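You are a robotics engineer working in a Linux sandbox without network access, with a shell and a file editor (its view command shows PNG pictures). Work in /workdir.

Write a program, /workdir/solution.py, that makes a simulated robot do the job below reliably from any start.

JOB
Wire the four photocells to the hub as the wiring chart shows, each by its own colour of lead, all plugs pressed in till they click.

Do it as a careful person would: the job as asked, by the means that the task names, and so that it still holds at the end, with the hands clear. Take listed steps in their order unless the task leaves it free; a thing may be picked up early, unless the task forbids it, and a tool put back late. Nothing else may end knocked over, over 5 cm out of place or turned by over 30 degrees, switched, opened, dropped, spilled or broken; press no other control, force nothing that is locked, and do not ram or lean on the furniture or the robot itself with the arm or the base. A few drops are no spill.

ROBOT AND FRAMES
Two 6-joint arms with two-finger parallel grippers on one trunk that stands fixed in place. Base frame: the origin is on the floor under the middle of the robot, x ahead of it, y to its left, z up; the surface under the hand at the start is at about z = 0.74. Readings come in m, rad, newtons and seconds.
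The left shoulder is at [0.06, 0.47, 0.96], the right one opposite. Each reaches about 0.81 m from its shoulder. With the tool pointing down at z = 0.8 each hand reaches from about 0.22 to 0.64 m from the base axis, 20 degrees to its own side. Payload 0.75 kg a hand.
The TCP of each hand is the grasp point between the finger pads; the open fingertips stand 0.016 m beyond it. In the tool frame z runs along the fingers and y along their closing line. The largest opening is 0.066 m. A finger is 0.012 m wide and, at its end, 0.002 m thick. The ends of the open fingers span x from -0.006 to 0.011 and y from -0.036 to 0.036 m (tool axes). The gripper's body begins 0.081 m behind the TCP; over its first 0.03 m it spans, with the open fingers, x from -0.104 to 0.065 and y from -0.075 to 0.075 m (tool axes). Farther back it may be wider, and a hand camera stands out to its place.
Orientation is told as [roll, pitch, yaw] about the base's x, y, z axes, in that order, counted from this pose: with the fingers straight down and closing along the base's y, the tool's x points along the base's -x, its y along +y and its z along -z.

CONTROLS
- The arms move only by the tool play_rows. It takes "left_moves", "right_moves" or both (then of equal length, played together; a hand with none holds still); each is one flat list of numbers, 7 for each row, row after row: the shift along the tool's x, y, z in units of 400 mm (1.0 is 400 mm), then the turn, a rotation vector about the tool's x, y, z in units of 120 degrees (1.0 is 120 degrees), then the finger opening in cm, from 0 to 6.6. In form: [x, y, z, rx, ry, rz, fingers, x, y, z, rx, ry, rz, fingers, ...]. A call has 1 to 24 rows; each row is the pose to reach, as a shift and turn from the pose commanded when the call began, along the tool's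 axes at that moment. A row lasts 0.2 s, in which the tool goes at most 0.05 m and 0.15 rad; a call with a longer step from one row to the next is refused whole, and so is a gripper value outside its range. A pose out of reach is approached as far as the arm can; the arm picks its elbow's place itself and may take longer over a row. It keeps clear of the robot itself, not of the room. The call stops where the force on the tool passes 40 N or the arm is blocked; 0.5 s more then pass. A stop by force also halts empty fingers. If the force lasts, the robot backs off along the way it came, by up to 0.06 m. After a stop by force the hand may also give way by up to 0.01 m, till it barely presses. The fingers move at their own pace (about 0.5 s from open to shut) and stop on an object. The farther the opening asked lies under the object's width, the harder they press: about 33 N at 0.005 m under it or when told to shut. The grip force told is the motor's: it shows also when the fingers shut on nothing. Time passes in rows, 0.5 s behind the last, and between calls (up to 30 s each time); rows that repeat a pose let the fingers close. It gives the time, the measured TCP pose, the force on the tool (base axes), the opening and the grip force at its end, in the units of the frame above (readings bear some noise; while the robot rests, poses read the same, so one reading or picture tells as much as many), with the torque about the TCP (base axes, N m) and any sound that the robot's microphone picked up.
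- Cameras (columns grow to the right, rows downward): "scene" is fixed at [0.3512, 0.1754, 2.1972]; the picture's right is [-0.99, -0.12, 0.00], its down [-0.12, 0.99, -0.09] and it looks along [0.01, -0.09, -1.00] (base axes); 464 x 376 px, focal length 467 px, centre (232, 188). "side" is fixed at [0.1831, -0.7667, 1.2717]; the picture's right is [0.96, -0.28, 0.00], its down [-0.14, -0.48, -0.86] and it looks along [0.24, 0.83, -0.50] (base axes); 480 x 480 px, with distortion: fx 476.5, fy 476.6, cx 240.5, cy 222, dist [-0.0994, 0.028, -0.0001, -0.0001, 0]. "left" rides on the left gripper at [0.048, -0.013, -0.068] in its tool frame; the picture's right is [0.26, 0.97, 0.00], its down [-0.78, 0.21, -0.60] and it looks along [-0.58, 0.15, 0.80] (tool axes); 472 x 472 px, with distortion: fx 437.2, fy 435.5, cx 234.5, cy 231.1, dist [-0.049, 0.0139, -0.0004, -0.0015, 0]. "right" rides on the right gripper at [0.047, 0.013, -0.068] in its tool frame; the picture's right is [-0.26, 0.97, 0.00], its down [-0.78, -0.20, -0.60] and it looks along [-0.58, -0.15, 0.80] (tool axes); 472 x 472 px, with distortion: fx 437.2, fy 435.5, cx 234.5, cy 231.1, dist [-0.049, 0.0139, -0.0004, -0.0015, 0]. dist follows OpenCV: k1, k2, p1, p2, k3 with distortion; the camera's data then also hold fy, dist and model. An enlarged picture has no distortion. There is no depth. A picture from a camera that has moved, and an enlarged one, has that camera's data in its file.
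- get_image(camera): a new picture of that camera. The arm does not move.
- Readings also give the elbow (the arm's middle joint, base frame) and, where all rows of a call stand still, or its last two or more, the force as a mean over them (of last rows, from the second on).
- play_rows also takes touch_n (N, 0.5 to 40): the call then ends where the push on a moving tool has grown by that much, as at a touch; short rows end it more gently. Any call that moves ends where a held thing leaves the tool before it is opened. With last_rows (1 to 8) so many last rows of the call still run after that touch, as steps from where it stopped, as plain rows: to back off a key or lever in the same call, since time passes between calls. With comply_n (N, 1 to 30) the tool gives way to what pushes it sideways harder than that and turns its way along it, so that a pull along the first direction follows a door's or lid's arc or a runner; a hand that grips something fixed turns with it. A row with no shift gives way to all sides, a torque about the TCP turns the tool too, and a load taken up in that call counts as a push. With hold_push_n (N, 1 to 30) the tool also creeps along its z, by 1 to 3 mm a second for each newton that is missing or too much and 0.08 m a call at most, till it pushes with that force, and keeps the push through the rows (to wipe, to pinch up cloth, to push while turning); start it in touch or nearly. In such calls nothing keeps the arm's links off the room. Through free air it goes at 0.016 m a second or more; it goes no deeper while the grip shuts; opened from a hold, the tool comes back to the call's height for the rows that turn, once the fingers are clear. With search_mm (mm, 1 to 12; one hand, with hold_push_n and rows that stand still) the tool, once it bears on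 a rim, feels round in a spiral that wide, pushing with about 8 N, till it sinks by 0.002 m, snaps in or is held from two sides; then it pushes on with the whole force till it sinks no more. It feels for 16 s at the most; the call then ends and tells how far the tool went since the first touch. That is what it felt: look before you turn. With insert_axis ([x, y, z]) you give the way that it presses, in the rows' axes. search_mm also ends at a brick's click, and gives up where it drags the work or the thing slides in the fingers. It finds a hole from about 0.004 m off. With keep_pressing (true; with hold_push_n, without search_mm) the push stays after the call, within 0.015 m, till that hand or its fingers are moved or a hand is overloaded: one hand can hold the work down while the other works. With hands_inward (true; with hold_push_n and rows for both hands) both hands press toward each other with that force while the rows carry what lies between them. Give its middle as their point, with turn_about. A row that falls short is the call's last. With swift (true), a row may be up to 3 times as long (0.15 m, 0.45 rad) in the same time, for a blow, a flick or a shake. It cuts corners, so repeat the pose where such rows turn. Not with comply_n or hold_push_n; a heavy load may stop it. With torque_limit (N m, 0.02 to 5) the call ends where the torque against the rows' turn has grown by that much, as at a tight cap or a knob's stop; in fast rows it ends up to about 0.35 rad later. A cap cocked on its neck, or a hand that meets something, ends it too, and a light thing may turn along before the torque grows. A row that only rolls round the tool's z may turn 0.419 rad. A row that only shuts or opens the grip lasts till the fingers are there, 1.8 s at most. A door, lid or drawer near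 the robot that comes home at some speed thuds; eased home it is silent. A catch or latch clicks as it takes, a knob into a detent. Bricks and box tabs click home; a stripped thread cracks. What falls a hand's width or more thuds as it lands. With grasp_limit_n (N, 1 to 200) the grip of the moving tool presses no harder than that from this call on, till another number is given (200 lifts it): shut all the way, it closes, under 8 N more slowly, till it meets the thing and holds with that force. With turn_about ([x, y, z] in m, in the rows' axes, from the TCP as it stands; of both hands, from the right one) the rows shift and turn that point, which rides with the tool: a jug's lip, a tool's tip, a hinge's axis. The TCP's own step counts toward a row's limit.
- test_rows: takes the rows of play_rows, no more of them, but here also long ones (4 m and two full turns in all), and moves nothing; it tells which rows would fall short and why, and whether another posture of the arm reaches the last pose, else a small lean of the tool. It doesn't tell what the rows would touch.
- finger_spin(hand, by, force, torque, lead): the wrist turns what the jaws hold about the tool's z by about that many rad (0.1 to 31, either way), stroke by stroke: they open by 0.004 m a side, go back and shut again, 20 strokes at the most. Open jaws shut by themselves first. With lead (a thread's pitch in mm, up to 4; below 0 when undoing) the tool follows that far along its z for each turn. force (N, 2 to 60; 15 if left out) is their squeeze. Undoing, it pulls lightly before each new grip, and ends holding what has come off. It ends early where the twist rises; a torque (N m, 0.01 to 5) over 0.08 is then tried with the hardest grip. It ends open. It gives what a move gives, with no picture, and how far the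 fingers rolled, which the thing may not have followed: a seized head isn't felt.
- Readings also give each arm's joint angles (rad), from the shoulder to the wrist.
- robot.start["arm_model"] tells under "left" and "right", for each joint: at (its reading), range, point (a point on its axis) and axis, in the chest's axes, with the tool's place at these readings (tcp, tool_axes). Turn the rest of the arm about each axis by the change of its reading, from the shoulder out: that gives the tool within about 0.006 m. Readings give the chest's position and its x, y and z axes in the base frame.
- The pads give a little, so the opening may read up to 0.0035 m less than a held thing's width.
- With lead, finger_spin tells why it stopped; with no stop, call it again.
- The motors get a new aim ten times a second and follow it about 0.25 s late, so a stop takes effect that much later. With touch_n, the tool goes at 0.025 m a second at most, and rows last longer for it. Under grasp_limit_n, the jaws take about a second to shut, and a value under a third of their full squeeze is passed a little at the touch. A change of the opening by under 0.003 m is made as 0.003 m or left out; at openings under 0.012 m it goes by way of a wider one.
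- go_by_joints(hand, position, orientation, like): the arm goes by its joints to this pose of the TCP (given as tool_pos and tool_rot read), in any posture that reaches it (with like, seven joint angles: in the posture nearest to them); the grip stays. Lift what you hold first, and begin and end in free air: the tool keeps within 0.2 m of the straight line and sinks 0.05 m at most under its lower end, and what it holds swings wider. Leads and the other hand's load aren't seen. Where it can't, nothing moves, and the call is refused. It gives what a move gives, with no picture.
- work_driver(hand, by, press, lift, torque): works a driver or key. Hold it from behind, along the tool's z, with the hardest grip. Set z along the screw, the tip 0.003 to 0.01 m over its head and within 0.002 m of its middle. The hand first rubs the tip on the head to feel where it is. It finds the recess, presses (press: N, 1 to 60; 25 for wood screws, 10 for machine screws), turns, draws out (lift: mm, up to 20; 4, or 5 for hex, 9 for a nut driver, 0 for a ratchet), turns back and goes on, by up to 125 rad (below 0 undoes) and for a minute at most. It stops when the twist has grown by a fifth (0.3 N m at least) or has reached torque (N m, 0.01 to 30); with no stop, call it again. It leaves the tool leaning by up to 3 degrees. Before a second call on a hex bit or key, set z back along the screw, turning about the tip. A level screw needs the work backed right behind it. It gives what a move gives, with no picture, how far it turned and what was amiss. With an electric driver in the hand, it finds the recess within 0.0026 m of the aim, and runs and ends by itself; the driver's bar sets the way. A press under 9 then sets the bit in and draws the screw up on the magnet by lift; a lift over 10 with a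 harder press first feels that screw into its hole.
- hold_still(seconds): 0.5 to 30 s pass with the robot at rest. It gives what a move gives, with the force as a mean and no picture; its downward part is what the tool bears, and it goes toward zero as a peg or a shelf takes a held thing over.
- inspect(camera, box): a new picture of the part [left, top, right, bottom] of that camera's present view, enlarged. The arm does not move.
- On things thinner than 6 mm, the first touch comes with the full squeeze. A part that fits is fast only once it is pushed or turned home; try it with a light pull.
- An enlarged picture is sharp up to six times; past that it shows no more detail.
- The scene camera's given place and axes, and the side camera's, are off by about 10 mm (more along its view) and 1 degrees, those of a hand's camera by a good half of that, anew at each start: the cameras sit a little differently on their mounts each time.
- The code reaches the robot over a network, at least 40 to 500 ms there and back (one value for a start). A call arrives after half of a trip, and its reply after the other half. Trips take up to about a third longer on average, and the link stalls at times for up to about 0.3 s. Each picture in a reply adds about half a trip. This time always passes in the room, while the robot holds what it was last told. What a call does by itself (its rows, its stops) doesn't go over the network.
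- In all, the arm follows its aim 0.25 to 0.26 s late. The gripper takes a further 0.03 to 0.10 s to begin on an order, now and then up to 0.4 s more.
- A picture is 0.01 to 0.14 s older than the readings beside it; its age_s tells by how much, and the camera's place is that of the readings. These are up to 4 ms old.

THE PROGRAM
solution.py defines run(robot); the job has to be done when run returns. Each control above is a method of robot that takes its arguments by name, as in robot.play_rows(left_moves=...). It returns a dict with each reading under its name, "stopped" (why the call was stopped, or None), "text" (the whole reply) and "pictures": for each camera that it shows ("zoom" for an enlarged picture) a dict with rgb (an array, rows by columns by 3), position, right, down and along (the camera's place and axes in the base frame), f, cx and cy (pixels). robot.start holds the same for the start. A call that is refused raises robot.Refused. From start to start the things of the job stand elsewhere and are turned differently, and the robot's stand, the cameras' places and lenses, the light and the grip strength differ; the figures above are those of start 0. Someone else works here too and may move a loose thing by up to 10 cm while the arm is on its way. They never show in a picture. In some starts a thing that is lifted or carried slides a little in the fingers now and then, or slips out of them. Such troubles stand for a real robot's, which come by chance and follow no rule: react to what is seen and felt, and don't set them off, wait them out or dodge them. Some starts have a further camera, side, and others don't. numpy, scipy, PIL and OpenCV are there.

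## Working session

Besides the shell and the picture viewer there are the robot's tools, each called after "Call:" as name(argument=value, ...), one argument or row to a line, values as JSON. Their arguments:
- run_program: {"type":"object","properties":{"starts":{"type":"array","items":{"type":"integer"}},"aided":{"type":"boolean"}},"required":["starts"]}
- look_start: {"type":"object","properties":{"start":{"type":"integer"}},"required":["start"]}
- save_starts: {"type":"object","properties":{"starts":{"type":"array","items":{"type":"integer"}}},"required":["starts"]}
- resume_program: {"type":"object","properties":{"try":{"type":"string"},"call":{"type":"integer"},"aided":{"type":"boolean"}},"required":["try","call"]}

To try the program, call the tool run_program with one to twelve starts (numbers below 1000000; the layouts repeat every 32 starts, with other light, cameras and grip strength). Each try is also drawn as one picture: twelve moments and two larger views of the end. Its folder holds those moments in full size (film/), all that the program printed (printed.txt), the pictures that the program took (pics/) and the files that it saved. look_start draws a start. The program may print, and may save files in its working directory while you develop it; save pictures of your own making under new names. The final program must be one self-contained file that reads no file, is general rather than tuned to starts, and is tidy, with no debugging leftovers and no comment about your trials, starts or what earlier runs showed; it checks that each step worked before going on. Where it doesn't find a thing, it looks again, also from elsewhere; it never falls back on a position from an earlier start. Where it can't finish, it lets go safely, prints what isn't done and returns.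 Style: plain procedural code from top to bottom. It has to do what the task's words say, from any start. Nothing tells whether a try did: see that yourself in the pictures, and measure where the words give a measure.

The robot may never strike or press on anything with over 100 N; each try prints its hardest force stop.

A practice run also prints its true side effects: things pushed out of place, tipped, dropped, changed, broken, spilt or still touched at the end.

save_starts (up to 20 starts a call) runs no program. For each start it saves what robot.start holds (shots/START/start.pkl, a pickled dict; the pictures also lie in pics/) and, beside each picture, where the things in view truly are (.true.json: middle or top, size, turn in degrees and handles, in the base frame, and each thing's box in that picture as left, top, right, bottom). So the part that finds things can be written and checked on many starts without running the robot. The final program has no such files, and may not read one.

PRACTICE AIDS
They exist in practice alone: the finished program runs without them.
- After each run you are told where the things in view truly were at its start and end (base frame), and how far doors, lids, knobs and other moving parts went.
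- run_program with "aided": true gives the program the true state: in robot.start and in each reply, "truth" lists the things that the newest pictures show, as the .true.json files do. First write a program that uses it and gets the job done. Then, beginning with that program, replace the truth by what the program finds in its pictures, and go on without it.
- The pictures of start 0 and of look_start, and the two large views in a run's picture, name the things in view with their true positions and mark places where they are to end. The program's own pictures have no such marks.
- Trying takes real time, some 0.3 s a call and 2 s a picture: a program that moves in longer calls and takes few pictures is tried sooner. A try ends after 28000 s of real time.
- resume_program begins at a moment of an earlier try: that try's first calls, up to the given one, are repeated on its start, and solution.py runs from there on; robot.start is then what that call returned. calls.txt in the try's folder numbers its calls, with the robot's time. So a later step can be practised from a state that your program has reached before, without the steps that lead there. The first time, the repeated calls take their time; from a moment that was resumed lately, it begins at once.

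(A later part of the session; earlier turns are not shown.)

```bash
cd /workdir && cat src/70_steps.py
```

```text
# ---------------------------------------------------------------- taking hold of leads

ABOVE_CORDS = 1.06  # a cord that is plugged in at both ends can't be lifted higher
SHEDDING = [(0.12, 0, 0), (-0.06, 0, 1.2), (0.04, 0.09, 0.3), (0.04, -0.09, 0.3)]  # ahead, left, dip


def rise(hand, z):
    """Go straight up to a height. Over the rig the hand feels its way, and shakes off a cord that holds it back."""
    def goal():
        return shifted(tool(hand), (z - tool(hand)[2, 3]) * UP)

    if tool(hand)[2, 3] > z - 0.03:
        return
    if not (known.seated and over_rig(hand)):
        move(hand, goal())
    elif not feel_toward(hand, goal()):
        camera, heading = known.mount[hand][:3, 3], np.arctan2(*tool(hand)[1::-1, 2])
        slack = apply(tool(hand), camera) - 0.03 * UP
        for ahead, left, dip in SHEDDING:
            R = aim(heading, dip)
            T = pose(R, slack + about_z(heading) @ [ahead, left, 0] - R @ camera)
            if ease(hand, T, known.opening[hand], known.seated) > 0:
                move_by(hand, (slack - apply(tool(hand), camera)) * UP, 0.01)
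                feel_toward(hand, T)
                z = max(z, tool(hand)[2, 3] + 0.08)
                if feel_toward(hand, goal()):
                    return
        raise Trouble(f"a cord holds the {hand} hand back")


def backed_off(T, back, up=0.0):
    return shifted(T, up * UP - back * T[:3, 2])


def park(hand):
    rise(hand, ABOVE_CORDS if over_rig(hand) else 0.98)
    known.opening[hand] = OPEN
    move(hand, park_pose(hand))


def let_go(hand, opening=0.03):
    """Open the fingers and draw them off the lead: back, or straight up where they are low among the cords."""
    known.grip[hand] = None
    set_fingers(hand, opening)
    if over_rig(hand) and tool(hand)[2, 3] < 0.93:
        rise(hand, ABOVE_CORDS)
    else:
        move(hand, backed_off(tool(hand), 0.07), 0.02)


def check_grip(hand):
    """Make sure that a hand still has what it took."""
    log("grip", hand, known.grip[hand], 1e3 * width(hand), known.last[hand + "_grip_force"])  #D
    if known.grip[hand] and width(hand) < EMPTY:
        known.grip[hand] = None
        raise Trouble(f"the {hand} hand has lost the lead")
    if known.grip[hand] and width(hand) > 0.0145:
        known.grip[hand] = None
        raise Trouble(f"the {hand} hand has caught more than one lead's end")
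    if known.grip[hand] == "plug" and width(hand) < 0.009:
        known.grip[hand] = "cord"
        raise Trouble(f"the {hand} hand holds the cord instead of the plug")


def note_grip(hand, thing, grip):
    """Note how a hand has shut on a plug or cord, which the fingers bring to the middle between them."""
    seen = inverse(tool(hand)) @ thing
    known.grip[hand] = grip
    known.held[hand] = frame_along(seen[:3, 2] * [1, 0, 1], seen[:3, 3] * [1, 0, 1])
    check_grip(hand)


def close_on(hand, thing, grip):
    set_fingers(hand, 0)
    note_grip(hand, thing, grip)


def places_to_hold(view, colour):
    """(grip, frame, how good) for the places at which a lead that lies in a view could be held."""
    plugs = [T for T in lying_plugs(view, colour) if clearance(T[None, :3, 3]) > 0.01]
    cords = [T for T in lying_cords(view, colour) if clearance(T[None, :3, 3]) > 0.004]
    necks = [neck_of(view, colour, plug, cords) for plug in plugs]
    places = [("plug", T, 1 if uncrowded(view, colour, T[None, :3, 3], T[None, :3, 2], BESIDE_PLUG)[0] else -1)
              for T in plugs] + [("neck", T, 1) for T in necks if T is not None]
    for T in cords[::3]:
        from_end = min([np.linalg.norm(T[:3, 3] - plug[:3, 3]) for plug in plugs], default=0.1)
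        places += [("cord", frame_along(s * T[:3, 2], T[:3, 3]), -4 * from_end) for s in (1, -1)]
    return places


def ways_to_pick(view, colour, wanted):
    """The ways to take a lead in a view off the table; wanted tells what each (hand, grip) is worth."""
    ways = []
    for grip, place, merit in places_to_hold(view, colour):
        for hand in SIDE:
            for lean in LEANS[grip] if (hand, grip) in wanted else []:
                grasp = lying_grasp(place, grip, lean)
                room = min(ease(hand, grasp, 0.026, known.seated), -strain(hand, shifted(grasp, 0.1 * UP)) / 0.2)
                if room > 0.1:
                    rating = min(room, 0.6) + merit + wanted[hand, grip] - abs(lean - LEANS[grip][0])
                    ways.append(SimpleNamespace(rating=rating, hand=hand, grip=grip, place=place, grasp=grasp))
                if room > 0.6:
                    break
    return ways


def table_views():
    return [scene_view(np.array([0.4, y, TABLE_Z]), 0.55) for y in (0.42, 0, -0.42)]


def find_lead(colour, wanted):
    """The best way to pick up a lead, or None. The scene camera looks first, then the hands' cameras."""
    def fresh_ways(view):
        return [way for way in ways_to_pick(view, colour, wanted) if 2 > sum(
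            np.linalg.norm(way.grasp[:3, 3] - place) < 0.03 for place in known.tried[colour])]

    ways = [way for view in table_views() for way in fresh_ways(view)]
    for hand in SIDE:
        if not ways:
            for x, y in ((0.36, 0.55), (0.22, 0.55), (0.22, 0.3), (0.36, 0.3), (0.24, 0.06)):
                move(hand, pose(aim(-0.3 * SIDE[hand], 1.85), [x, y * SIDE[hand], 1.0]))
                ways += fresh_ways(hand_view(hand))
            park(hand)
    return max(ways, key=lambda way: way.rating, default=None)


def pick_up(colour, way, wanted):
    """Take a lead off the table, after a close look at it."""
    hand, planned = way.hand, way
    known.tried[colour].append(way.grasp[:3, 3])
    log("pick", hand, way.grip, way.place[:3, 3], way.place[:3, 2], way.rating)  #D
    known.opening[hand] = OPEN
    above = shifted(way.grasp, 0.04 * way.place[:3, 2] * (way.grip != "plug") + 0.09 * UP)
    move(hand, shifted(above, 0.1 * UP))
    move(hand, above)
    ways = ways_to_pick(hand_view(hand), colour, {key: worth for key, worth in wanted.items() if key[0] == hand})
    if not ways:
        raise Trouble(f"the {colour} lead is no longer where it was")
    way = max(ways, key=lambda w: w.rating - 5 * np.linalg.norm(w.place[:3, 2:] - planned.place[:3, 2:]))
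    log("pick", hand, way.grip, way.place[:3, 3], way.place[:3, 2], way.rating)  #D
    known.opening[hand] = 0.028 if way.grip == "plug" else 0.022
    move(hand, shifted(way.grasp, 0.07 * UP))
    settle(hand, shifted(way.grasp, 0.016 * UP), 0.002, 3)
    for depth in (0, 0.002):
        move(hand, shifted(way.grasp, -depth * UP), 0.005)
        log("pick error", tool(hand)[:3, 3] - way.grasp[:3, 3], known.last[hand + "_ft_force"])  #D
    close_on(hand, way.place, way.grip)
    move_by(hand, 0.06 * UP, 0.015)
    snap(hand, tag="picked")  #D
    rise(hand, 0.96)
    check_grip(hand)


def room_to_take(hand, plug, heading, holding):
    """How well a hand can take a plug that hangs under the other hand at a pose (as ease tells)."""
    grasp = hanging_grasp(plug, heading, "plug")
    return min(hands_gap({hand: grasp, other(hand): holding}) / 0.025,
               *[ease(hand, backed_off(grasp, back), OPEN, known.seated) for back in (0, 0.1)])


def wait_for_plug(hand, plug, reach, holding):
    """Put an empty hand where it sees all within reach of an expected plug. Returns its heading."""
    known.opening[hand] = OPEN
    heading, _ = best_heading(hand, lambda h: room_to_take(hand, plug, h, holding))
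    rise(hand, 0.95)
    move(hand, shifted(hanging_grasp(plug, heading, "plug"), 0.02 * UP - (0.06 + reach) * about_z(heading)[:, 0]))
    return heading


def still_plug(hand, colour, guess, reach, within):
    """Watch the plug that hangs within reach of a guess till it is still. Returns its pose, or None."""
    seen = []
    for look in range(14):
        rest(0.6)
        check_grip(other(hand))
        plug = hanging_plug(hand_view(hand), colour, guess, reach)
        if plug is not None:
            seen.append(plug)
        if len(seen) > 1 and np.linalg.norm(seen[-1][:3, 3] - seen[-2][:3, 3]) < within:
            return seen[-1]
        if look > 2 * len(seen) + 1:
            break
    return None


def take_hanging(hand, colour, plug, heading, grip):
    """Close in on a hanging plug, looking again on the way, and take it or its neck."""
    holding = tool(other(hand))
    if grip == "plug" and room_to_take(hand, plug, heading, holding) < 0.2:
        heading = wait_for_plug(hand, plug, 0.04, holding)
        log("new heading", np.degrees(heading), room_to_take(hand, plug, heading, holding))  #D
    forward = about_z(heading)[:, 0]
    known.opening[hand] = 0.046
    for back in (0.05, 0.025, 0.025):
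        facing = plug if grip == "plug" else frame_along(-UP, plug[:3, 3])
        settle(hand, shifted(hanging_grasp(facing, heading, "plug"), -back * forward), 0.003, 2)
        before, plug = plug, still_plug(hand, colour, plug, 0.035, 0.0025)
        if plug is None:
            raise Trouble(f"the hanging {colour} plug is out of sight")
        if back < 0.03 and np.linalg.norm(plug[:3, 3] - before[:3, 3]) < 0.005:
            break
    log("drop", known.grip[other(hand)], tool(other(hand))[:3, 3] - plug[:3, 3])  #D
    grasp = hanging_grasp(plug if grip == "plug" else neck_over(plug), heading, grip)
    if ease(hand, grasp, 0.046, known.seated) < -0.4 or hands_gap({hand: grasp, other(hand): holding}) < 0.012:
        raise Trouble(f"the {colour} plug hangs out of reach")
    if grip == "neck":  # a bent cord may run well to one side
        known.opening[hand] = OPEN
        move(hand, shifted(grasp, -0.03 * forward))
    for deeper in (0, 0.014, -0.012) if grip == "neck" else (0,):
        settle(hand, shifted(grasp, deeper * forward), 0.0015, 3)
        snap(hand, tag="to close")  #D
        log("gap", hands_gap({name: tool(name) for name in SIDE}))  #D
        opening, known.grip[hand] = known.opening[hand], "cord"
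        set_fingers(hand, 0)
        if width(hand) > EMPTY:
            break
        known.grip[hand] = None
        set_fingers(hand, opening)
    else:
        raise Trouble(f"the {hand} hand misses the hanging {colour} lead")
    note_grip(hand, plug, grip)


def turn_over(hand, place):
    """Bring a hand with a plug to a place with its camera on top, so that the cord leaves the plug downward.

    It rolls on its own side with the fingers down, where the cord can't wind round them.
    """
    inward = -np.pi / 2 * SIDE[hand]
    side, over = np.array([0.36, 0.36 * SIDE[hand], 1.19]), aim(inward + np.pi, np.pi + 0.26)
    for T in (carrying_pose(hand, side + 0.14 * UP), pose(aim(inward, 1.2), side),
              pose(aim(inward + np.pi, np.pi - 1.2), side), pose(over, side + 0.2 * UP), pose(over, place)):
        carry(hand, T)
        TAG[0] = "turn"; scene_view(tool(hand)[:3, 3] - 0.15 * UP, 0.6); TAG[0] = ""  #D


def straighten(holder):
    """Draw the kinks out of a lead that hangs by one plug. Tells whether it came taut.

    The other hand shuts around the cord, which runs free in the gap behind the fingertips, and strokes down it
    till the far plug pulls at the holder.
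    """
    hand, top = other(holder), HANDOVER + 0.45 * UP
    park(hand)
    turn_over(holder, top)
    around = pose(aim(-np.pi / 2 * SIDE[hand], 0), top - [0, 0.028 * SIDE[hand], 0.09])
    for back in (0.22, 0.09, 0):
        move(hand, backed_off(around, back), 0.03 if back else 0.012)
        rest(1); snap(hand, tag="around")  #D
    set_fingers(hand, 0)
    snap(hand, tag="caged")  #D
    log("caged", 1e3 * width(hand))  #D
    move(hand, shifted(around, -0.13 * UP), 0.012)
    move(holder, pose(swing(tool(holder)[:3, :3] @ known.held[holder][:3, 2], UP) @ tool(holder)[:3, :3], top))
    slack, taut = tool(holder)[2, 3], False
    while not taut and tool(hand)[2, 3] > top[2] - 0.45:
        move_by(hand, -0.012 * UP, 0.006)
        taut = tool(holder)[2, 3] < slack - 0.003
        log("comb", round(top[2] - tool(hand)[2, 3], 3), 1e3 * (slack - tool(holder)[2, 3]), 1e3 * width(hand), known.last[hand + "_ft_force"], known.last[holder + "_ft_force"])  #D
        snap(hand, tag="comb")  #D
    move_by(hand, 0.03 * UP, 0.01)
    let_go(hand, OPEN)
    check_grip(holder)
    return taut


def hang_out(hand, colour):
    """The other hand lifts the lead till its far plug hangs before this one.

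    Returns the plug's pose, or None, and this hand's heading.
    """
    holder, expected = other(hand), frame_along(-UP, HANDOVER)
    drops = [0.31, 0.22, 0.38] if known.grip[holder] == "cord" else [0.365, 0.29, 0.2]
    rise(holder, 0.96)
    if known.seated and over_rig(holder) and tool(holder)[2, 3] < 1.2:  # the lead may lie under others
        move(holder, carrying_pose(holder, np.minimum(tool(holder)[:3, 3], [0.4, 1, 2])))
        rise(holder, 1.28)
    carry(holder, carrying_pose(holder, np.array([0.33, tool(holder)[1, 3], HANDOVER[2] + drops[0]])))
    heading = wait_for_plug(hand, expected, 0.075, tool(holder))
    for drop in drops:
        carry(holder, carrying_pose(holder, HANDOVER + [-0.02, 0.03 * SIDE[holder], drop]))
        plug = still_plug(hand, colour, expected, 0.085, 0.006)
        if plug is not None:
            break
    return plug, heading


def take_far_end(hand, colour, grip):
    """Take the far end of the lead that the other hand holds; a kinked lead is straightened first."""
    holder = other(hand)
    plug, heading = hang_out(hand, colour)
    if known.grip[holder] == "plug" and (known.troubles or plug is None or angle_between(plug[:3, 2], -UP) > 0.45):
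        straighten(holder)
        plug, heading = hang_out(hand, colour)
    if plug is None:
        park(hand)
        lay_down(holder)
        raise Trouble(f"no {colour} plug hangs in view")
    if known.grip[holder] == "neck" and tool(holder)[2, 3] - plug[2, 3] < 0.29:
        known.grip[holder] = "cord"
    take_hanging(hand, colour, plug, heading, grip)


def turn_to_offer(hand, plug, heading):
    """How the other hand is to turn so that the plug under it is upright and this hand has room to take it."""
    now, upright = tool(other(hand)), turn_of(swing(plug[:3, 2], -UP))

    def rate(R):
        holding = pose(R @ now[:3, :3], now[:3, 3])
        turned = holding @ inverse(now) @ plug
        room = min(0.6, ease(other(hand), holding, 0, known.seated), room_to_take(hand, turned, heading, holding))
        return room - 0.7 * max(0.15, angle_between(turned[:3, 2], -UP)) - 0.1 * np.linalg.norm(turn_of(R))

    return max((about_z(yaw) @ turn(share * upright) for yaw in np.arange(-3, 4) * 0.2 for share in (0, 0.5, 1)),
               key=rate)


def take_near_end(hand, colour, socket):
    """Take the plug that hangs under the other hand, of a lead whose far end already sits in a socket.

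    The cord is held out toward the robot, so that it leads away from both hands; after a trouble, more to one side.
    """
    holder, toward = other(hand), [0.2, 0.1 * SIDE[hand] * known.troubles, 0]
    place = socket_place(socket) * [1, 1, 0] + 0.18 * unit((toward - socket_place(socket)) * [1, 1, 0]) + HANDOVER[2] * UP
    neck = max(NECK, np.linalg.norm(known.held[holder][:3, 3]) - 0.015)
    expected, holding = frame_along(-UP, place), carrying_pose(holder, place + neck * UP)
    heading = wait_for_plug(hand, expected, 0.05, holding)
    rise(holder, 1.0)
    move(holder, carrying_pose(holder, (socket_place(socket) + place) * [0.5, 0.5, 0] + 1.1 * UP))
    carry(holder, holding)
    for turns_left in (2, 1, 0):
        plug = still_plug(hand, colour, shifted(expected, 0.015 * UP), 0.075, 0.004)
        if plug is None:
            known.grip[holder] = "cord"
            raise Trouble(f"no {colour} plug hangs in view")
        R = turn_to_offer(hand, plug, heading)
        log("offer", np.degrees(heading), np.degrees(turn_of(R)).round(), room_to_take(hand, plug, heading, tool(holder)))  #D
        if not turns_left or np.allclose(R, np.eye(3)):
            break
        carry(holder, pose(R @ tool(holder)[:3, :3], tool(holder)[:3, 3]))
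    take_hanging(hand, colour, plug, heading, "plug")


def put_below(hand):
    """Of two hands that hold a lead, bring this one below the other.

    They face each other all the way, so that the cord can't catch behind a gripper.
    """
    apart = tool(hand)[:3, 3] - tool(other(hand))[:3, 3]
    if apart[2] > 0:
        half = min(0.14, 0.45 * np.linalg.norm(apart))
        middle = HANDOVER + (0.375 - half) * UP
        for angle in np.radians([45, 90, 135, 160]):
            out = half * np.array([0, SIDE[hand] * np.sin(angle), np.cos(angle)])
            glide({hand: carrying_pose(hand, middle + out), other(hand): carrying_pose(other(hand), middle - out)})
            TAG[0] = "swap"; scene_view(middle, 0.5); TAG[0] = ""  #D


def place_to_lay(hand, socket, pickers):
    """Where to lay the plug of a lead whose other end sits in a socket, so that one of the pickers can take it."""
    def rate(plug):
        laying = min(ease(hand, shifted(laying_pose(hand, plug), z * UP), 0.03, known.seated) for z in (0, 0.12))
        picking = max(ease(picker, lying_grasp(plug, "plug", LEANS["plug"][0]), 0.028, known.seated) for picker in pickers)
        away = plug[:3, 3] - socket_place(socket)
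        return 3 * min(0.3, laying) + np.clip(picking, 0, 0.6) + 0.1 * plug[:3, 2] @ unit(away) - np.linalg.norm(away)

    span = np.arange(-0.24, 0.25, 0.04)
    spots = socket_place(socket) * [1, 1, 0] + grid(span, span, [LYING_Z])
    return max((frame_along(direction, spot) for spot in spots for direction in level_directions(8)
                if clearance(spot[None]) > 0.035 and np.linalg.norm(spot - socket_place(socket)) < 0.29), key=rate)


def laying_pose(hand, plug):
    """The tool pose in which the end that a hand holds is just above a lying plug's pose."""
    grip = known.grip[hand]
    place = plug if grip == "plug" else shifted(plug, -NECK * plug[:3, 2])
    return shifted(lying_grasp(place, grip, LEANS[grip][0]), 0.012 * UP)


def lay_down(hand, socket=None, pickers=SIDE):
    """Lay a lead on the table: beside the rig if its other end sits in a socket, else on the hand's own side."""
    rise(hand, 0.98)
    if socket is None:
        plug = frame_along([-1, 0, 0], [0.3, 0.4 * SIDE[hand], LYING_Z])
        carry(hand, carrying_pose(hand, np.array([0.47, 0.4 * SIDE[hand], TABLE_Z + 0.42])))
    else:
        plug = place_to_lay(hand, socket, pickers)
        move(hand, shifted(laying_pose(hand, plug), 0.17 * UP), 0.02)
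    log("lay", plug[:3, 3], plug[:3, 2])  #D
    for shift in (0.04 * plug[:3, 2] + 0.07 * UP, 0):  # the plug is drawn along, so that it comes to lie straight
        move(hand, shifted(laying_pose(hand, plug), shift), 0.02)
    known.grip[hand] = None
    set_fingers(hand, 0.03)
    park(hand)


def unplug(hand, colour, socket):
    """Pull a plug out of its socket again."""
    plugged = [name for name in known.seated if name != socket]
    plug = frame_along(-UP, socket_place(socket) + PLUG_FACE * UP)
    grasp = hanging_grasp(plug, plug_in_heading(hand, socket, USUAL_HOLD, plugged)[0], "plug")
    known.opening[hand] = 0.026
    move(hand, backed_off(grasp, 0.05, 0.1))
    move(hand, backed_off(grasp, 0.04))
    move(hand, backed_off(grasp, 0.01), 0.01)
    settle(hand, grasp)
    close_on(hand, plug, "plug")
    known.grip[hand], pops = None, known.sounds["pop"]
    bear_on(hand, known.held[hand][:3, 3], -np.arange(8, 35, 2), lambda _: known.sounds["pop"] > pops)
    if known.sounds["pop"] == pops:
        raise Trouble(f"the {colour} plug does not come out of {socket}")
    known.grip[hand] = "plug"
    del known.seated[socket]
    move_by(hand, 0.03 * UP, 0.01)
```

Call:
run_program(
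  starts=[0,2,9],
)

```text
start 0: the program ran to its end; ended at 437 s after 245 calls; force stops 0; side effects: none; picture: runs/040_start0/film.png
truly, at the start (base frame, m): yellow lead middle [0.463, -0.377, 0.743]; yellow plug middle [0.349, -0.318, 0.746], turned -106.0 degrees; yellow plug middle [0.335, -0.365, 0.746], turned -106.0 degrees; green lead middle [0.386, 0.276, 0.743]; green plug middle [0.289, 0.343, 0.746], turned -130.0 degrees; green plug middle [0.258, 0.306, 0.746], turned -130.0 degrees; blue lead middle [0.521, 0.461, 0.743]; blue plug middle [0.396, 0.489, 0.746], turned -92.0 degrees; blue plug middle [0.394, 0.441, 0.746], turned -92.0 degrees; red lead middle [0.373, -0.105, 0.743]; red plug middle [0.277, -0.038, 0.746], turned -58.0 degrees; red plug middle [0.303, -0.078, 0.746], turned -58.0 degrees; wiring chart middle [0.701, 0.09, 0.873], turned -83.0 degrees
truly, at the end (base frame, m): yellow lead middle [0.463, -0.377, 0.743]; yellow plug middle [0.349, -0.318, 0.747], turned -106.0 degrees; yellow plug middle [0.335, -0.364, 0.746], turned -106.0 degrees; green lead middle [0.386, 0.276, 0.743]; green plug middle [0.289, 0.343, 0.746], turned -130.0 degrees; green plug middle [0.258, 0.306, 0.746], turned -130.0 degrees; blue lead middle [0.35, 0.479, 0.743]; blue plug middle [0.295, 0.388, 0.747], turned -88.0 degrees; blue plug middle [0.462, 0.385, 0.747], turned 37.0 degrees; red lead middle [0.377, -0.344, 0.749]; red plug middle [0.406, -0.437, 0.747], turned 105.0 degrees; red plug middle [0.426, -0.411, 0.747], turned 88.0 degrees; short belt module middle [0.325, -0.72, 0.747], turned -91.0 degrees; long belt module middle [0.235, -0.735, 0.747], turned -88.0 degrees; long belt module middle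 [0.415, -0.735, 0.747], turned -91.0 degrees; long belt module middle [0.325, -0.835, 0.747], turned -93.0 degrees
CRASH AttributeError("'NoneType' object has no attribute 'hand'")

start 2: the program ran to its end; ended at 515 s after 351 calls; force stops 0; side effects: none; picture: runs/040_start2/film.png
truly, at the start (base frame, m): yellow lead middle [0.364, -0.3, 0.743]; yellow plug middle [0.271, -0.211, 0.746], turned -123.0 degrees; yellow plug middle [0.245, -0.251, 0.746], turned -123.0 degrees; green lead middle [0.496, 0.397, 0.743]; green plug middle [0.368, 0.389, 0.746], turned -76.0 degrees; green plug middle [0.38, 0.343, 0.746], turned -76.0 degrees; blue lead middle [0.497, 0.497, 0.743]; blue plug middle [0.37, 0.507, 0.746], turned -83.0 degrees; blue plug middle [0.375, 0.459, 0.746], turned -83.0 degrees; red lead middle [0.476, -0.158, 0.743]; red plug middle [0.387, -0.067, 0.746], turned -125.0 degrees; red plug middle [0.359, -0.106, 0.746], turned -125.0 degrees; wiring chart middle [0.642, 0.092, 0.873], turned -86.0 degrees
truly, at the end (base frame, m): yellow lead middle [0.364, -0.3, 0.743]; yellow plug middle [0.271, -0.211, 0.746], turned -123.0 degrees; yellow plug middle [0.245, -0.251, 0.746], turned -123.0 degrees; green lead middle [0.498, 0.401, 0.743]; green plug middle [0.372, 0.38, 0.747], turned -66.0 degrees; green plug middle [0.385, 0.346, 0.747], turned -74.0 degrees; blue lead middle [0.344, 0.505, 0.748]; blue plug middle [0.301, 0.403, 0.747], turned -87.0 degrees; blue plug middle [0.497, 0.475, 0.747], turned 61.0 degrees; red lead middle [0.376, -0.48, 0.743]; red plug middle [0.461, -0.372, 0.747], turned 177.0 degrees; red plug middle [0.302, -0.398, 0.747], turned -79.0 degrees; short belt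 module middle [0.275, -0.67, 0.747], turned -91.0 degrees; long belt module middle [0.365, -0.685, 0.747], turned -91.0 degrees; long belt module middle [0.275, -0.785, 0.747], turned -93.0 degrees; short belt module middle [0.365, -0.785, 0.747], turned -93.0 degrees

start 9: the program ran to its end; ended at 552 s after 377 calls; force stops 0; side effects: none; picture: runs/040_start9/film.png
truly, at the start (base frame, m): yellow lead middle [0.434, -0.446, 0.743]; yellow plug middle [0.332, -0.369, 0.746], turned -116.0 degrees; yellow plug middle [0.311, -0.413, 0.746], turned -116.0 degrees; green lead middle [0.491, 0.339, 0.743]; green plug middle [0.363, 0.332, 0.746], turned -76.0 degrees; green plug middle [0.375, 0.285, 0.746], turned -76.0 degrees; blue lead middle [0.369, 0.353, 0.743]; blue plug middle [0.273, 0.365, 0.746], turned -125.0 degrees; blue plug middle [0.246, 0.325, 0.746], turned -125.0 degrees; red lead middle [0.433, -0.188, 0.743]; red plug middle [0.315, -0.241, 0.746], turned -52.0 degrees; red plug middle [0.345, -0.279, 0.746], turned -52.0 degrees; wiring chart middle [0.658, -0.029, 0.873], turned -93.0 degrees
truly, at the end (base frame, m): yellow lead middle [0.434, -0.448, 0.743]; yellow plug middle [0.333, -0.37, 0.747], turned -114.0 degrees; yellow plug middle [0.311, -0.414, 0.747], turned -119.0 degrees; green lead middle [0.493, 0.339, 0.743]; green plug middle [0.368, 0.328, 0.747], turned -72.0 degrees; green plug middle [0.375, 0.285, 0.746], turned -76.0 degrees; blue lead middle [0.361, 0.469, 0.76]; blue plug middle [0.316, 0.407, 0.746], turned 89.0 degrees; blue plug middle [0.485, 0.401, 0.748], turned 26.0 degrees; red lead middle [0.387, -0.337, 0.749]; red plug middle [0.263, -0.401, 0.747], turned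 15.0 degrees; red plug middle [0.517, -0.46, 0.748], turned 37.0 degrees; short belt module middle [0.275, -0.77, 0.747], turned -91.0 degrees; long belt module middle [0.365, -0.785, 0.747], turned -91.0 degrees; long belt module middle [0.275, -0.885, 0.747], turned -93.0 degrees; short belt module middle [0.365, -0.885, 0.747], turned -93.0 degrees
```

```bash
cd /workdir && cat src/75_plugging.py src/80_job.py
```

```text
# ---------------------------------------------------------------- plugging in

IN_HOLE = 0.0033  # a pin that stands on a socket's rim gets less deep than this
OFFSETS = 0.001 * np.array([(0, 0), (0, 0), (2.2, 0), (-2.2, 0), (0, 2.2), (0, -2.2), (4, 1), (-4, -1)])


def pin_depth(hand, socket):
    return socket_place(socket)[2] - apply(tool(hand) @ known.held[hand], PLUG_TIP * UP)[2]


def pin_in_hole(hand, socket):
    miss = apply(tool(hand) @ known.held[hand], PLUG_TIP * UP) - socket_place(socket)
    log("no click", 1e3 * miss)  #D
    return pin_depth(hand, socket) > IN_HOLE and np.hypot(*miss[:2]) < 0.005


def press(hand, point, forces, hopeless):
    """Press down ever harder till there is a click or it is hopeless(force). Tells whether it clicked."""
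    clicks = known.sounds["snap"]

    def done(force):
        log("  press", force, (1e3 * (apply(tool(hand), point) - first)).round(1), known.last[hand + "_ft_force"], known.last.get("heard"))  #D
        return known.sounds["snap"] > clicks or hopeless(force)

    first = apply(tool(hand), point)  #D
    bear_on(hand, point, forces, done)
    return known.sounds["snap"] > clicks


def press_by_boot(hand, socket):
    """Press a plug that is part way in by its boot, where the fingers can't slide down it. Tells if it clicked."""
    corner, before = FINGERTIPS[1], tool(hand)
    plug, R = before @ known.held[hand], before[:3, :3]
    boot = socket_place(socket) + (PLUG_TIP + PLUG_FACE + 0.002 - pin_depth(hand, socket)) * UP
    goal = pose(R, boot + 0.005 * unit(R[:, 2] * [1, 1, 0]) - R @ corner)
    known.grip[hand] = None
    set_fingers(hand, 0.02)
    move(hand, shifted(goal, 0.003 * UP), 0.01)
    settle(hand, goal, 0.001)
    set_fingers(hand, 0)
    log("boot", 1e3 * width(hand))  #D
    snap(hand, tag="boot")  #D
    if width(hand) > 0.003 and press(hand, corner, np.arange(8, 33, 4),
                                     lambda _: apply(tool(hand), corner)[2] < boot[2] - 0.012):
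        return True
    set_fingers(hand, 0.024)
    settle(hand, before)
    close_on(hand, plug, "plug")
    return False


def clear_socket(hand, colour, socket, heading):
    """Draw the pin out of a socket, and with it brush off any cord that lies there."""
    bear_on(hand, known.held[hand][:3, 3], -np.arange(4, 29, 4), lambda _: pin_depth(hand, socket) < 0)
    place = socket_place(socket)
    move(hand, upright_pose(known.held[hand], place + 0.022 * UP, heading), 0.01)
    check_grip(hand)
    held = held_plug(hand, colour)
    for out in 0.018 * level_directions(6):
        stroke = [upright_pose(held, place + step, heading)
                  for step in (0.0027 * UP, out + 0.0027 * UP, out - 0.006 * UP, out + 0.01 * UP, 0.01 * UP)]
        if ease(hand, stroke[2], 0.012, known.seated) > 0:
            settle(hand, stroke[0], 0.0008)
            look(hand, place, socket)  #D
            for T in stroke[1:]:
                move(hand, T, 0.008)


def try_socket(hand, colour, socket, heading, offset):
    """Lower the held plug onto a socket, offset (ahead, left) from its middle, and press. Tells if it clicked."""
    place = socket_place(socket) + about_z(heading)[:, :2] @ offset
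    move(hand, upright_pose(known.held[hand], place + 0.022 * UP, heading), 0.015)
    check_grip(hand)
    held = held_plug(hand, colour)
    if room_to_press(hand, held, upright_pose(held, place - 0.01 * UP, heading), 0.012, known.seated) < -0.3:
        raise Trouble(f"the {colour} plug has turned in the fingers")
    tip = apply(held, PLUG_TIP * UP)
    move(hand, upright_pose(held, place + 0.011 * UP, heading))
    settle(hand, upright_pose(held, place + 0.005 * UP, heading), 0.001, 4)
    log("tip error", 1e3 * (apply(tool(hand), tip) - place))  #D
    look(hand, place, socket)  #D
    clicks = known.sounds["snap"]
    for height in (0.001, -0.003):
        move(hand, upright_pose(held, place + height * UP, heading), 0.002)
        log("tip error", 1e3 * (apply(tool(hand), tip) - place), known.last[hand + "_ft_force"])  #D
    if known.sounds["snap"] > clicks or press(hand, tip, PRESSES, lambda force: (
            force > 7 and not IN_HOLE < pin_depth(hand, socket) < 0.013)):
        return True
    check_grip(hand)
    held_plug(hand, colour, free=False)
    return False


def plug_in(hand, colour, socket):
    """Press the held plug into a socket till it clicks; the other hand follows if it holds the lead too."""
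    held, place, helper = known.held[hand], socket_place(socket), other(hand)
    heading, rating = plug_in_heading(hand, socket, held, known.seated)
    log("plug in", hand, socket, np.degrees(heading), rating)  #D
    rise(hand, 0.95)
    for tip, lean in ((place * [1, 1, 0] + (PLATE_Z + 0.17) * UP, 0.7), (place + 0.022 * UP, 0.6)):
        goals = {hand: upright_pose(held, tip, heading)}
        if known.grip[helper]:
            goals[helper] = escort_pose(helper, goals[hand], lean)
        glide(goals, 0.025)
    misses = jams = 0
    while not try_socket(hand, colour, socket, heading, OFFSETS[misses]):
        if not pin_in_hole(hand, socket):
            misses += 1
            move_by(hand, 0.012 * UP, 0.005)
        elif jams and press_by_boot(hand, socket):
            break
        else:
            jams += 1
            clear_socket(hand, colour, socket, heading)
        if misses == len(OFFSETS) or jams == 4:
            known.failures[hand, socket] += 1
            raise Trouble(f"the {colour} plug does not go into {socket}")
    known.seated[socket], known.troubles = colour, 0
    log("CLICK", socket, OFFSETS[misses], jams)  #D
    let_go(hand, 0.024)


# ---------------------------------------------------------------- the job

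ROUNDS = 4  # how often the work on one lead is begun at the most


def fitness(hand, sockets, plugged):
    """How well a hand reaches all these sockets, one after the other; less well where it has failed before."""
    return min(plug_in_heading(hand, socket, USUAL_HOLD, [*plugged, *sockets[:k]])[1]
               * 0.4 ** known.failures[hand, socket] for k, socket in enumerate(sockets))


def holds_well(hand, colour, socket):
    """Whether a hand holds its plug so that it can press it into a socket."""
    held = held_plug(hand, colour)
    reach = max(np.cross(FINGERTIPS - held[:3, 3], held[:3, 2])[:, 1])
    rating = plug_in_heading(hand, socket, held, known.seated)[1]
    log("hold", reach, rating)  #D
    return rating > 0.1 and reach > 0.003


def first_end_step(colour, socket, able):
    """With both ends free: one hand that is able is to hold a plug, and the other the neck of the other plug."""
    holders = [hand for hand in SIDE if known.grip[hand]]
    plugger = next((hand for hand in able if known.grip[hand] == "plug"), None)
    if plugger and known.grip[other(plugger)] == "neck":
        put_below(plugger)
        if holds_well(plugger, colour, socket):
            plug_in(plugger, colour, socket)
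        else:
            let_go(plugger)
    elif len(holders) == 2:
        loser = other(plugger) if plugger else max(SIDE, key=lambda hand: (known.grip[hand] != "neck", hand in able))
        put_below(loser)
        let_go(loser)
    elif holders:
        free = other(holders[0])
        take_far_end(free, colour, "plug" if free in able and not plugger else "neck")
    else:
        wanted = {(hand, grip): 0.4 * (other(hand) in able) for hand in SIDE for grip in ("neck", "cord")}
        wanted.update({(hand, "plug"): 0.6 * (hand in able) - 0.3 + 0.8 * (known.troubles > 0) for hand in SIDE})
        way = find_lead(colour, wanted)
        if way is None:
            raise Trouble(f"the {colour} lead is nowhere to be picked up")
        pick_up(colour, way, wanted)


def second_end_step(colour, filled, socket, able):
    """With one end in its socket: a hand that is able is to hold the other plug."""
    holders = [hand for hand in SIDE if known.grip[hand]]
    plugger = next((hand for hand in able if known.grip[hand] == "plug"), None)
    if plugger and holds_well(plugger, colour, socket):
        if known.grip[other(plugger)]:
            let_go(other(plugger))
            park(other(plugger))
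        plug_in(plugger, colour, socket)
    elif len(holders) == 2:
        let_go(next((hand for hand in able if known.grip[hand] != "neck"), able[0]))
    elif holders and other(holders[0]) in able and known.grip[holders[0]] == "neck" and known.troubles < 2:
        take_near_end(other(holders[0]), colour, filled)
    elif holders:
        lay_down(holders[0], filled, able)
    else:
        wanted = {(hand, "plug"): 0.5 for hand in able}
        wanted.update({(other(hand), "neck"): 0 for hand in able if known.troubles < 2})
        way = find_lead(colour, wanted)
        if way is None:
            unplug(max(SIDE, key=lambda hand: fitness(hand, [filled], known.seated.keys() - {filled})), colour, filled)
        else:
            pick_up(colour, way, wanted)


def recover():
    """After a trouble: see what the hands still hold, and clear the empty ones away."""
    rest()
    for hand in SIDE:
        with suppress(Trouble):
            check_grip(hand)
    for hand in SIDE:
        if not known.grip[hand] and np.linalg.norm(tool(hand)[:3, 3] - park_pose(hand)[:3, 3]) > 0.05:
            let_go(hand)
            park(hand)


def wire(colour, sockets):
    """Join two sockets with the lead of one colour, a step at a time as things stand."""
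    known.troubles = 0
    for _ in range(24):
        empty = [socket for socket in sockets if socket not in known.seated]
        if not empty:
            return
        rated = {hand: fitness(hand, empty, known.seated) for hand in SIDE}
        able = [hand for hand in sorted(SIDE, key=rated.get, reverse=True)
                if rated[hand] >= min(0.35, max(rated.values()))]
        log("STEP", colour, able, known.grip, empty)  #D
        try:
            if len(empty) == 2:
                first_end_step(colour, empty[0], able)
            else:
                second_end_step(colour, sockets[empty[0] == sockets[0]], empty[0], able)
        except Trouble as trouble:
            log("TROUBLE", trouble)  #D
            shot("trouble", 0.8)  #D
            known.troubles += 1
            if known.troubles == 4:
                raise
            recover()
    raise Trouble(f"no end to the work on the {colour} lead")


def clear_hands(sockets=()):
    """Put down the lead for these sockets if a hand still holds it, and park the hands."""
    filled = next((socket for socket in sockets if socket in known.seated), None)
    with suppress(Trouble):
        recover()
        holders = sorted((hand for hand in SIDE if known.grip[hand]), key=lambda hand: tool(hand)[2, 3])
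        for hand in holders[:-1]:
            let_go(hand)
            park(hand)
        for hand in holders[-1:]:
            lay_down(hand, filled)
    for hand in SIDE:
        with suppress(Trouble):
            if known.grip[hand]:
                let_go(hand)
            park(hand)


def check_seated():
    """Look whether every plug that has clicked still stands in its socket; one that doesn't is to be done again."""
    if any(over_rig(hand) for hand in SIDE):
        return
    view = scene_view(apply(known.rig, [0.05, 0, 0]), 0.45)
    body = grid([-0.004, 0, 0.004], [-0.004, 0, 0.004], [0.016, 0.022, 0.028])
    for socket, colour in list(known.seated.items()):
        if nearest(colour_share(view, colour), project(view, socket_place(socket) + body)).mean() < 0.08:
            log("PULLED", socket)  #D
            del known.seated[socket]


def outlook(colour, wiring, plugged):
    """How well the hands reach the sockets of this lead and then, in their best order, those of the rest."""
    empty = [socket for socket in wiring[colour] if socket not in plugged]
    rating, plugged = max(fitness(hand, empty, plugged) for hand in SIDE), {*plugged, *empty}
    later = [outlook(name, wiring, plugged) for name in COLOURS if not plugged >= set(wiring[name])]
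    return min(0.6, rating) + max(later, default=0)


def next_lead(colours, wiring):
    """Which of these leads to wire next.

    What counts most is to leave room for the others. After that the inner photocells come first, since cords
    later crowd them, and then the lead that lies nearest to the rig.
    """
    def merit(colour):
        distance = min([clearance_from_rig(place[None, :3, 3]) for view in views
                        for _, place, _ in places_to_hold(view, colour)], default=0.3)
        return outlook(colour, wiring, known.seated) - 0.6 * abs(SOCKETS[wiring[colour][0]][1]) - 0.1 * distance

    views = table_views()
    return max(colours, key=merit)


def run(robot):
    begin(robot)
    try:
        survey()
        wiring = read_chart()
    except Trouble as trouble:
        clear_hands()
        print(f"Nothing is wired: {trouble}.")
        return
    show_calibration(); save_state("state0.pkl")  #D
    rounds = Counter()
    while True:
        check_seated()
        unwired = [colour for colour in COLOURS if not known.seated.keys() >= set(wiring[colour])]
        fewest = min([rounds[colour] for colour in unwired], default=ROUNDS)
        if fewest == ROUNDS:
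            break
        colour = next_lead([colour for colour in unwired if rounds[colour] // 2 == fewest // 2], wiring)
        rounds[colour] += 1
        try:
            wire(colour, wiring[colour])
        except Trouble as trouble:
            print(f"The {colour} lead is put down again: {trouble}.")
        clear_hands(wiring[colour])
    for colour in unwired:
        print(f"Not done: the {colour} lead from {wiring[colour][0]} to {wiring[colour][1]}.")
    if not unwired:
        log("ALL DONE")  #D
        print("All four photocells are wired; each plug clicked home.")
```

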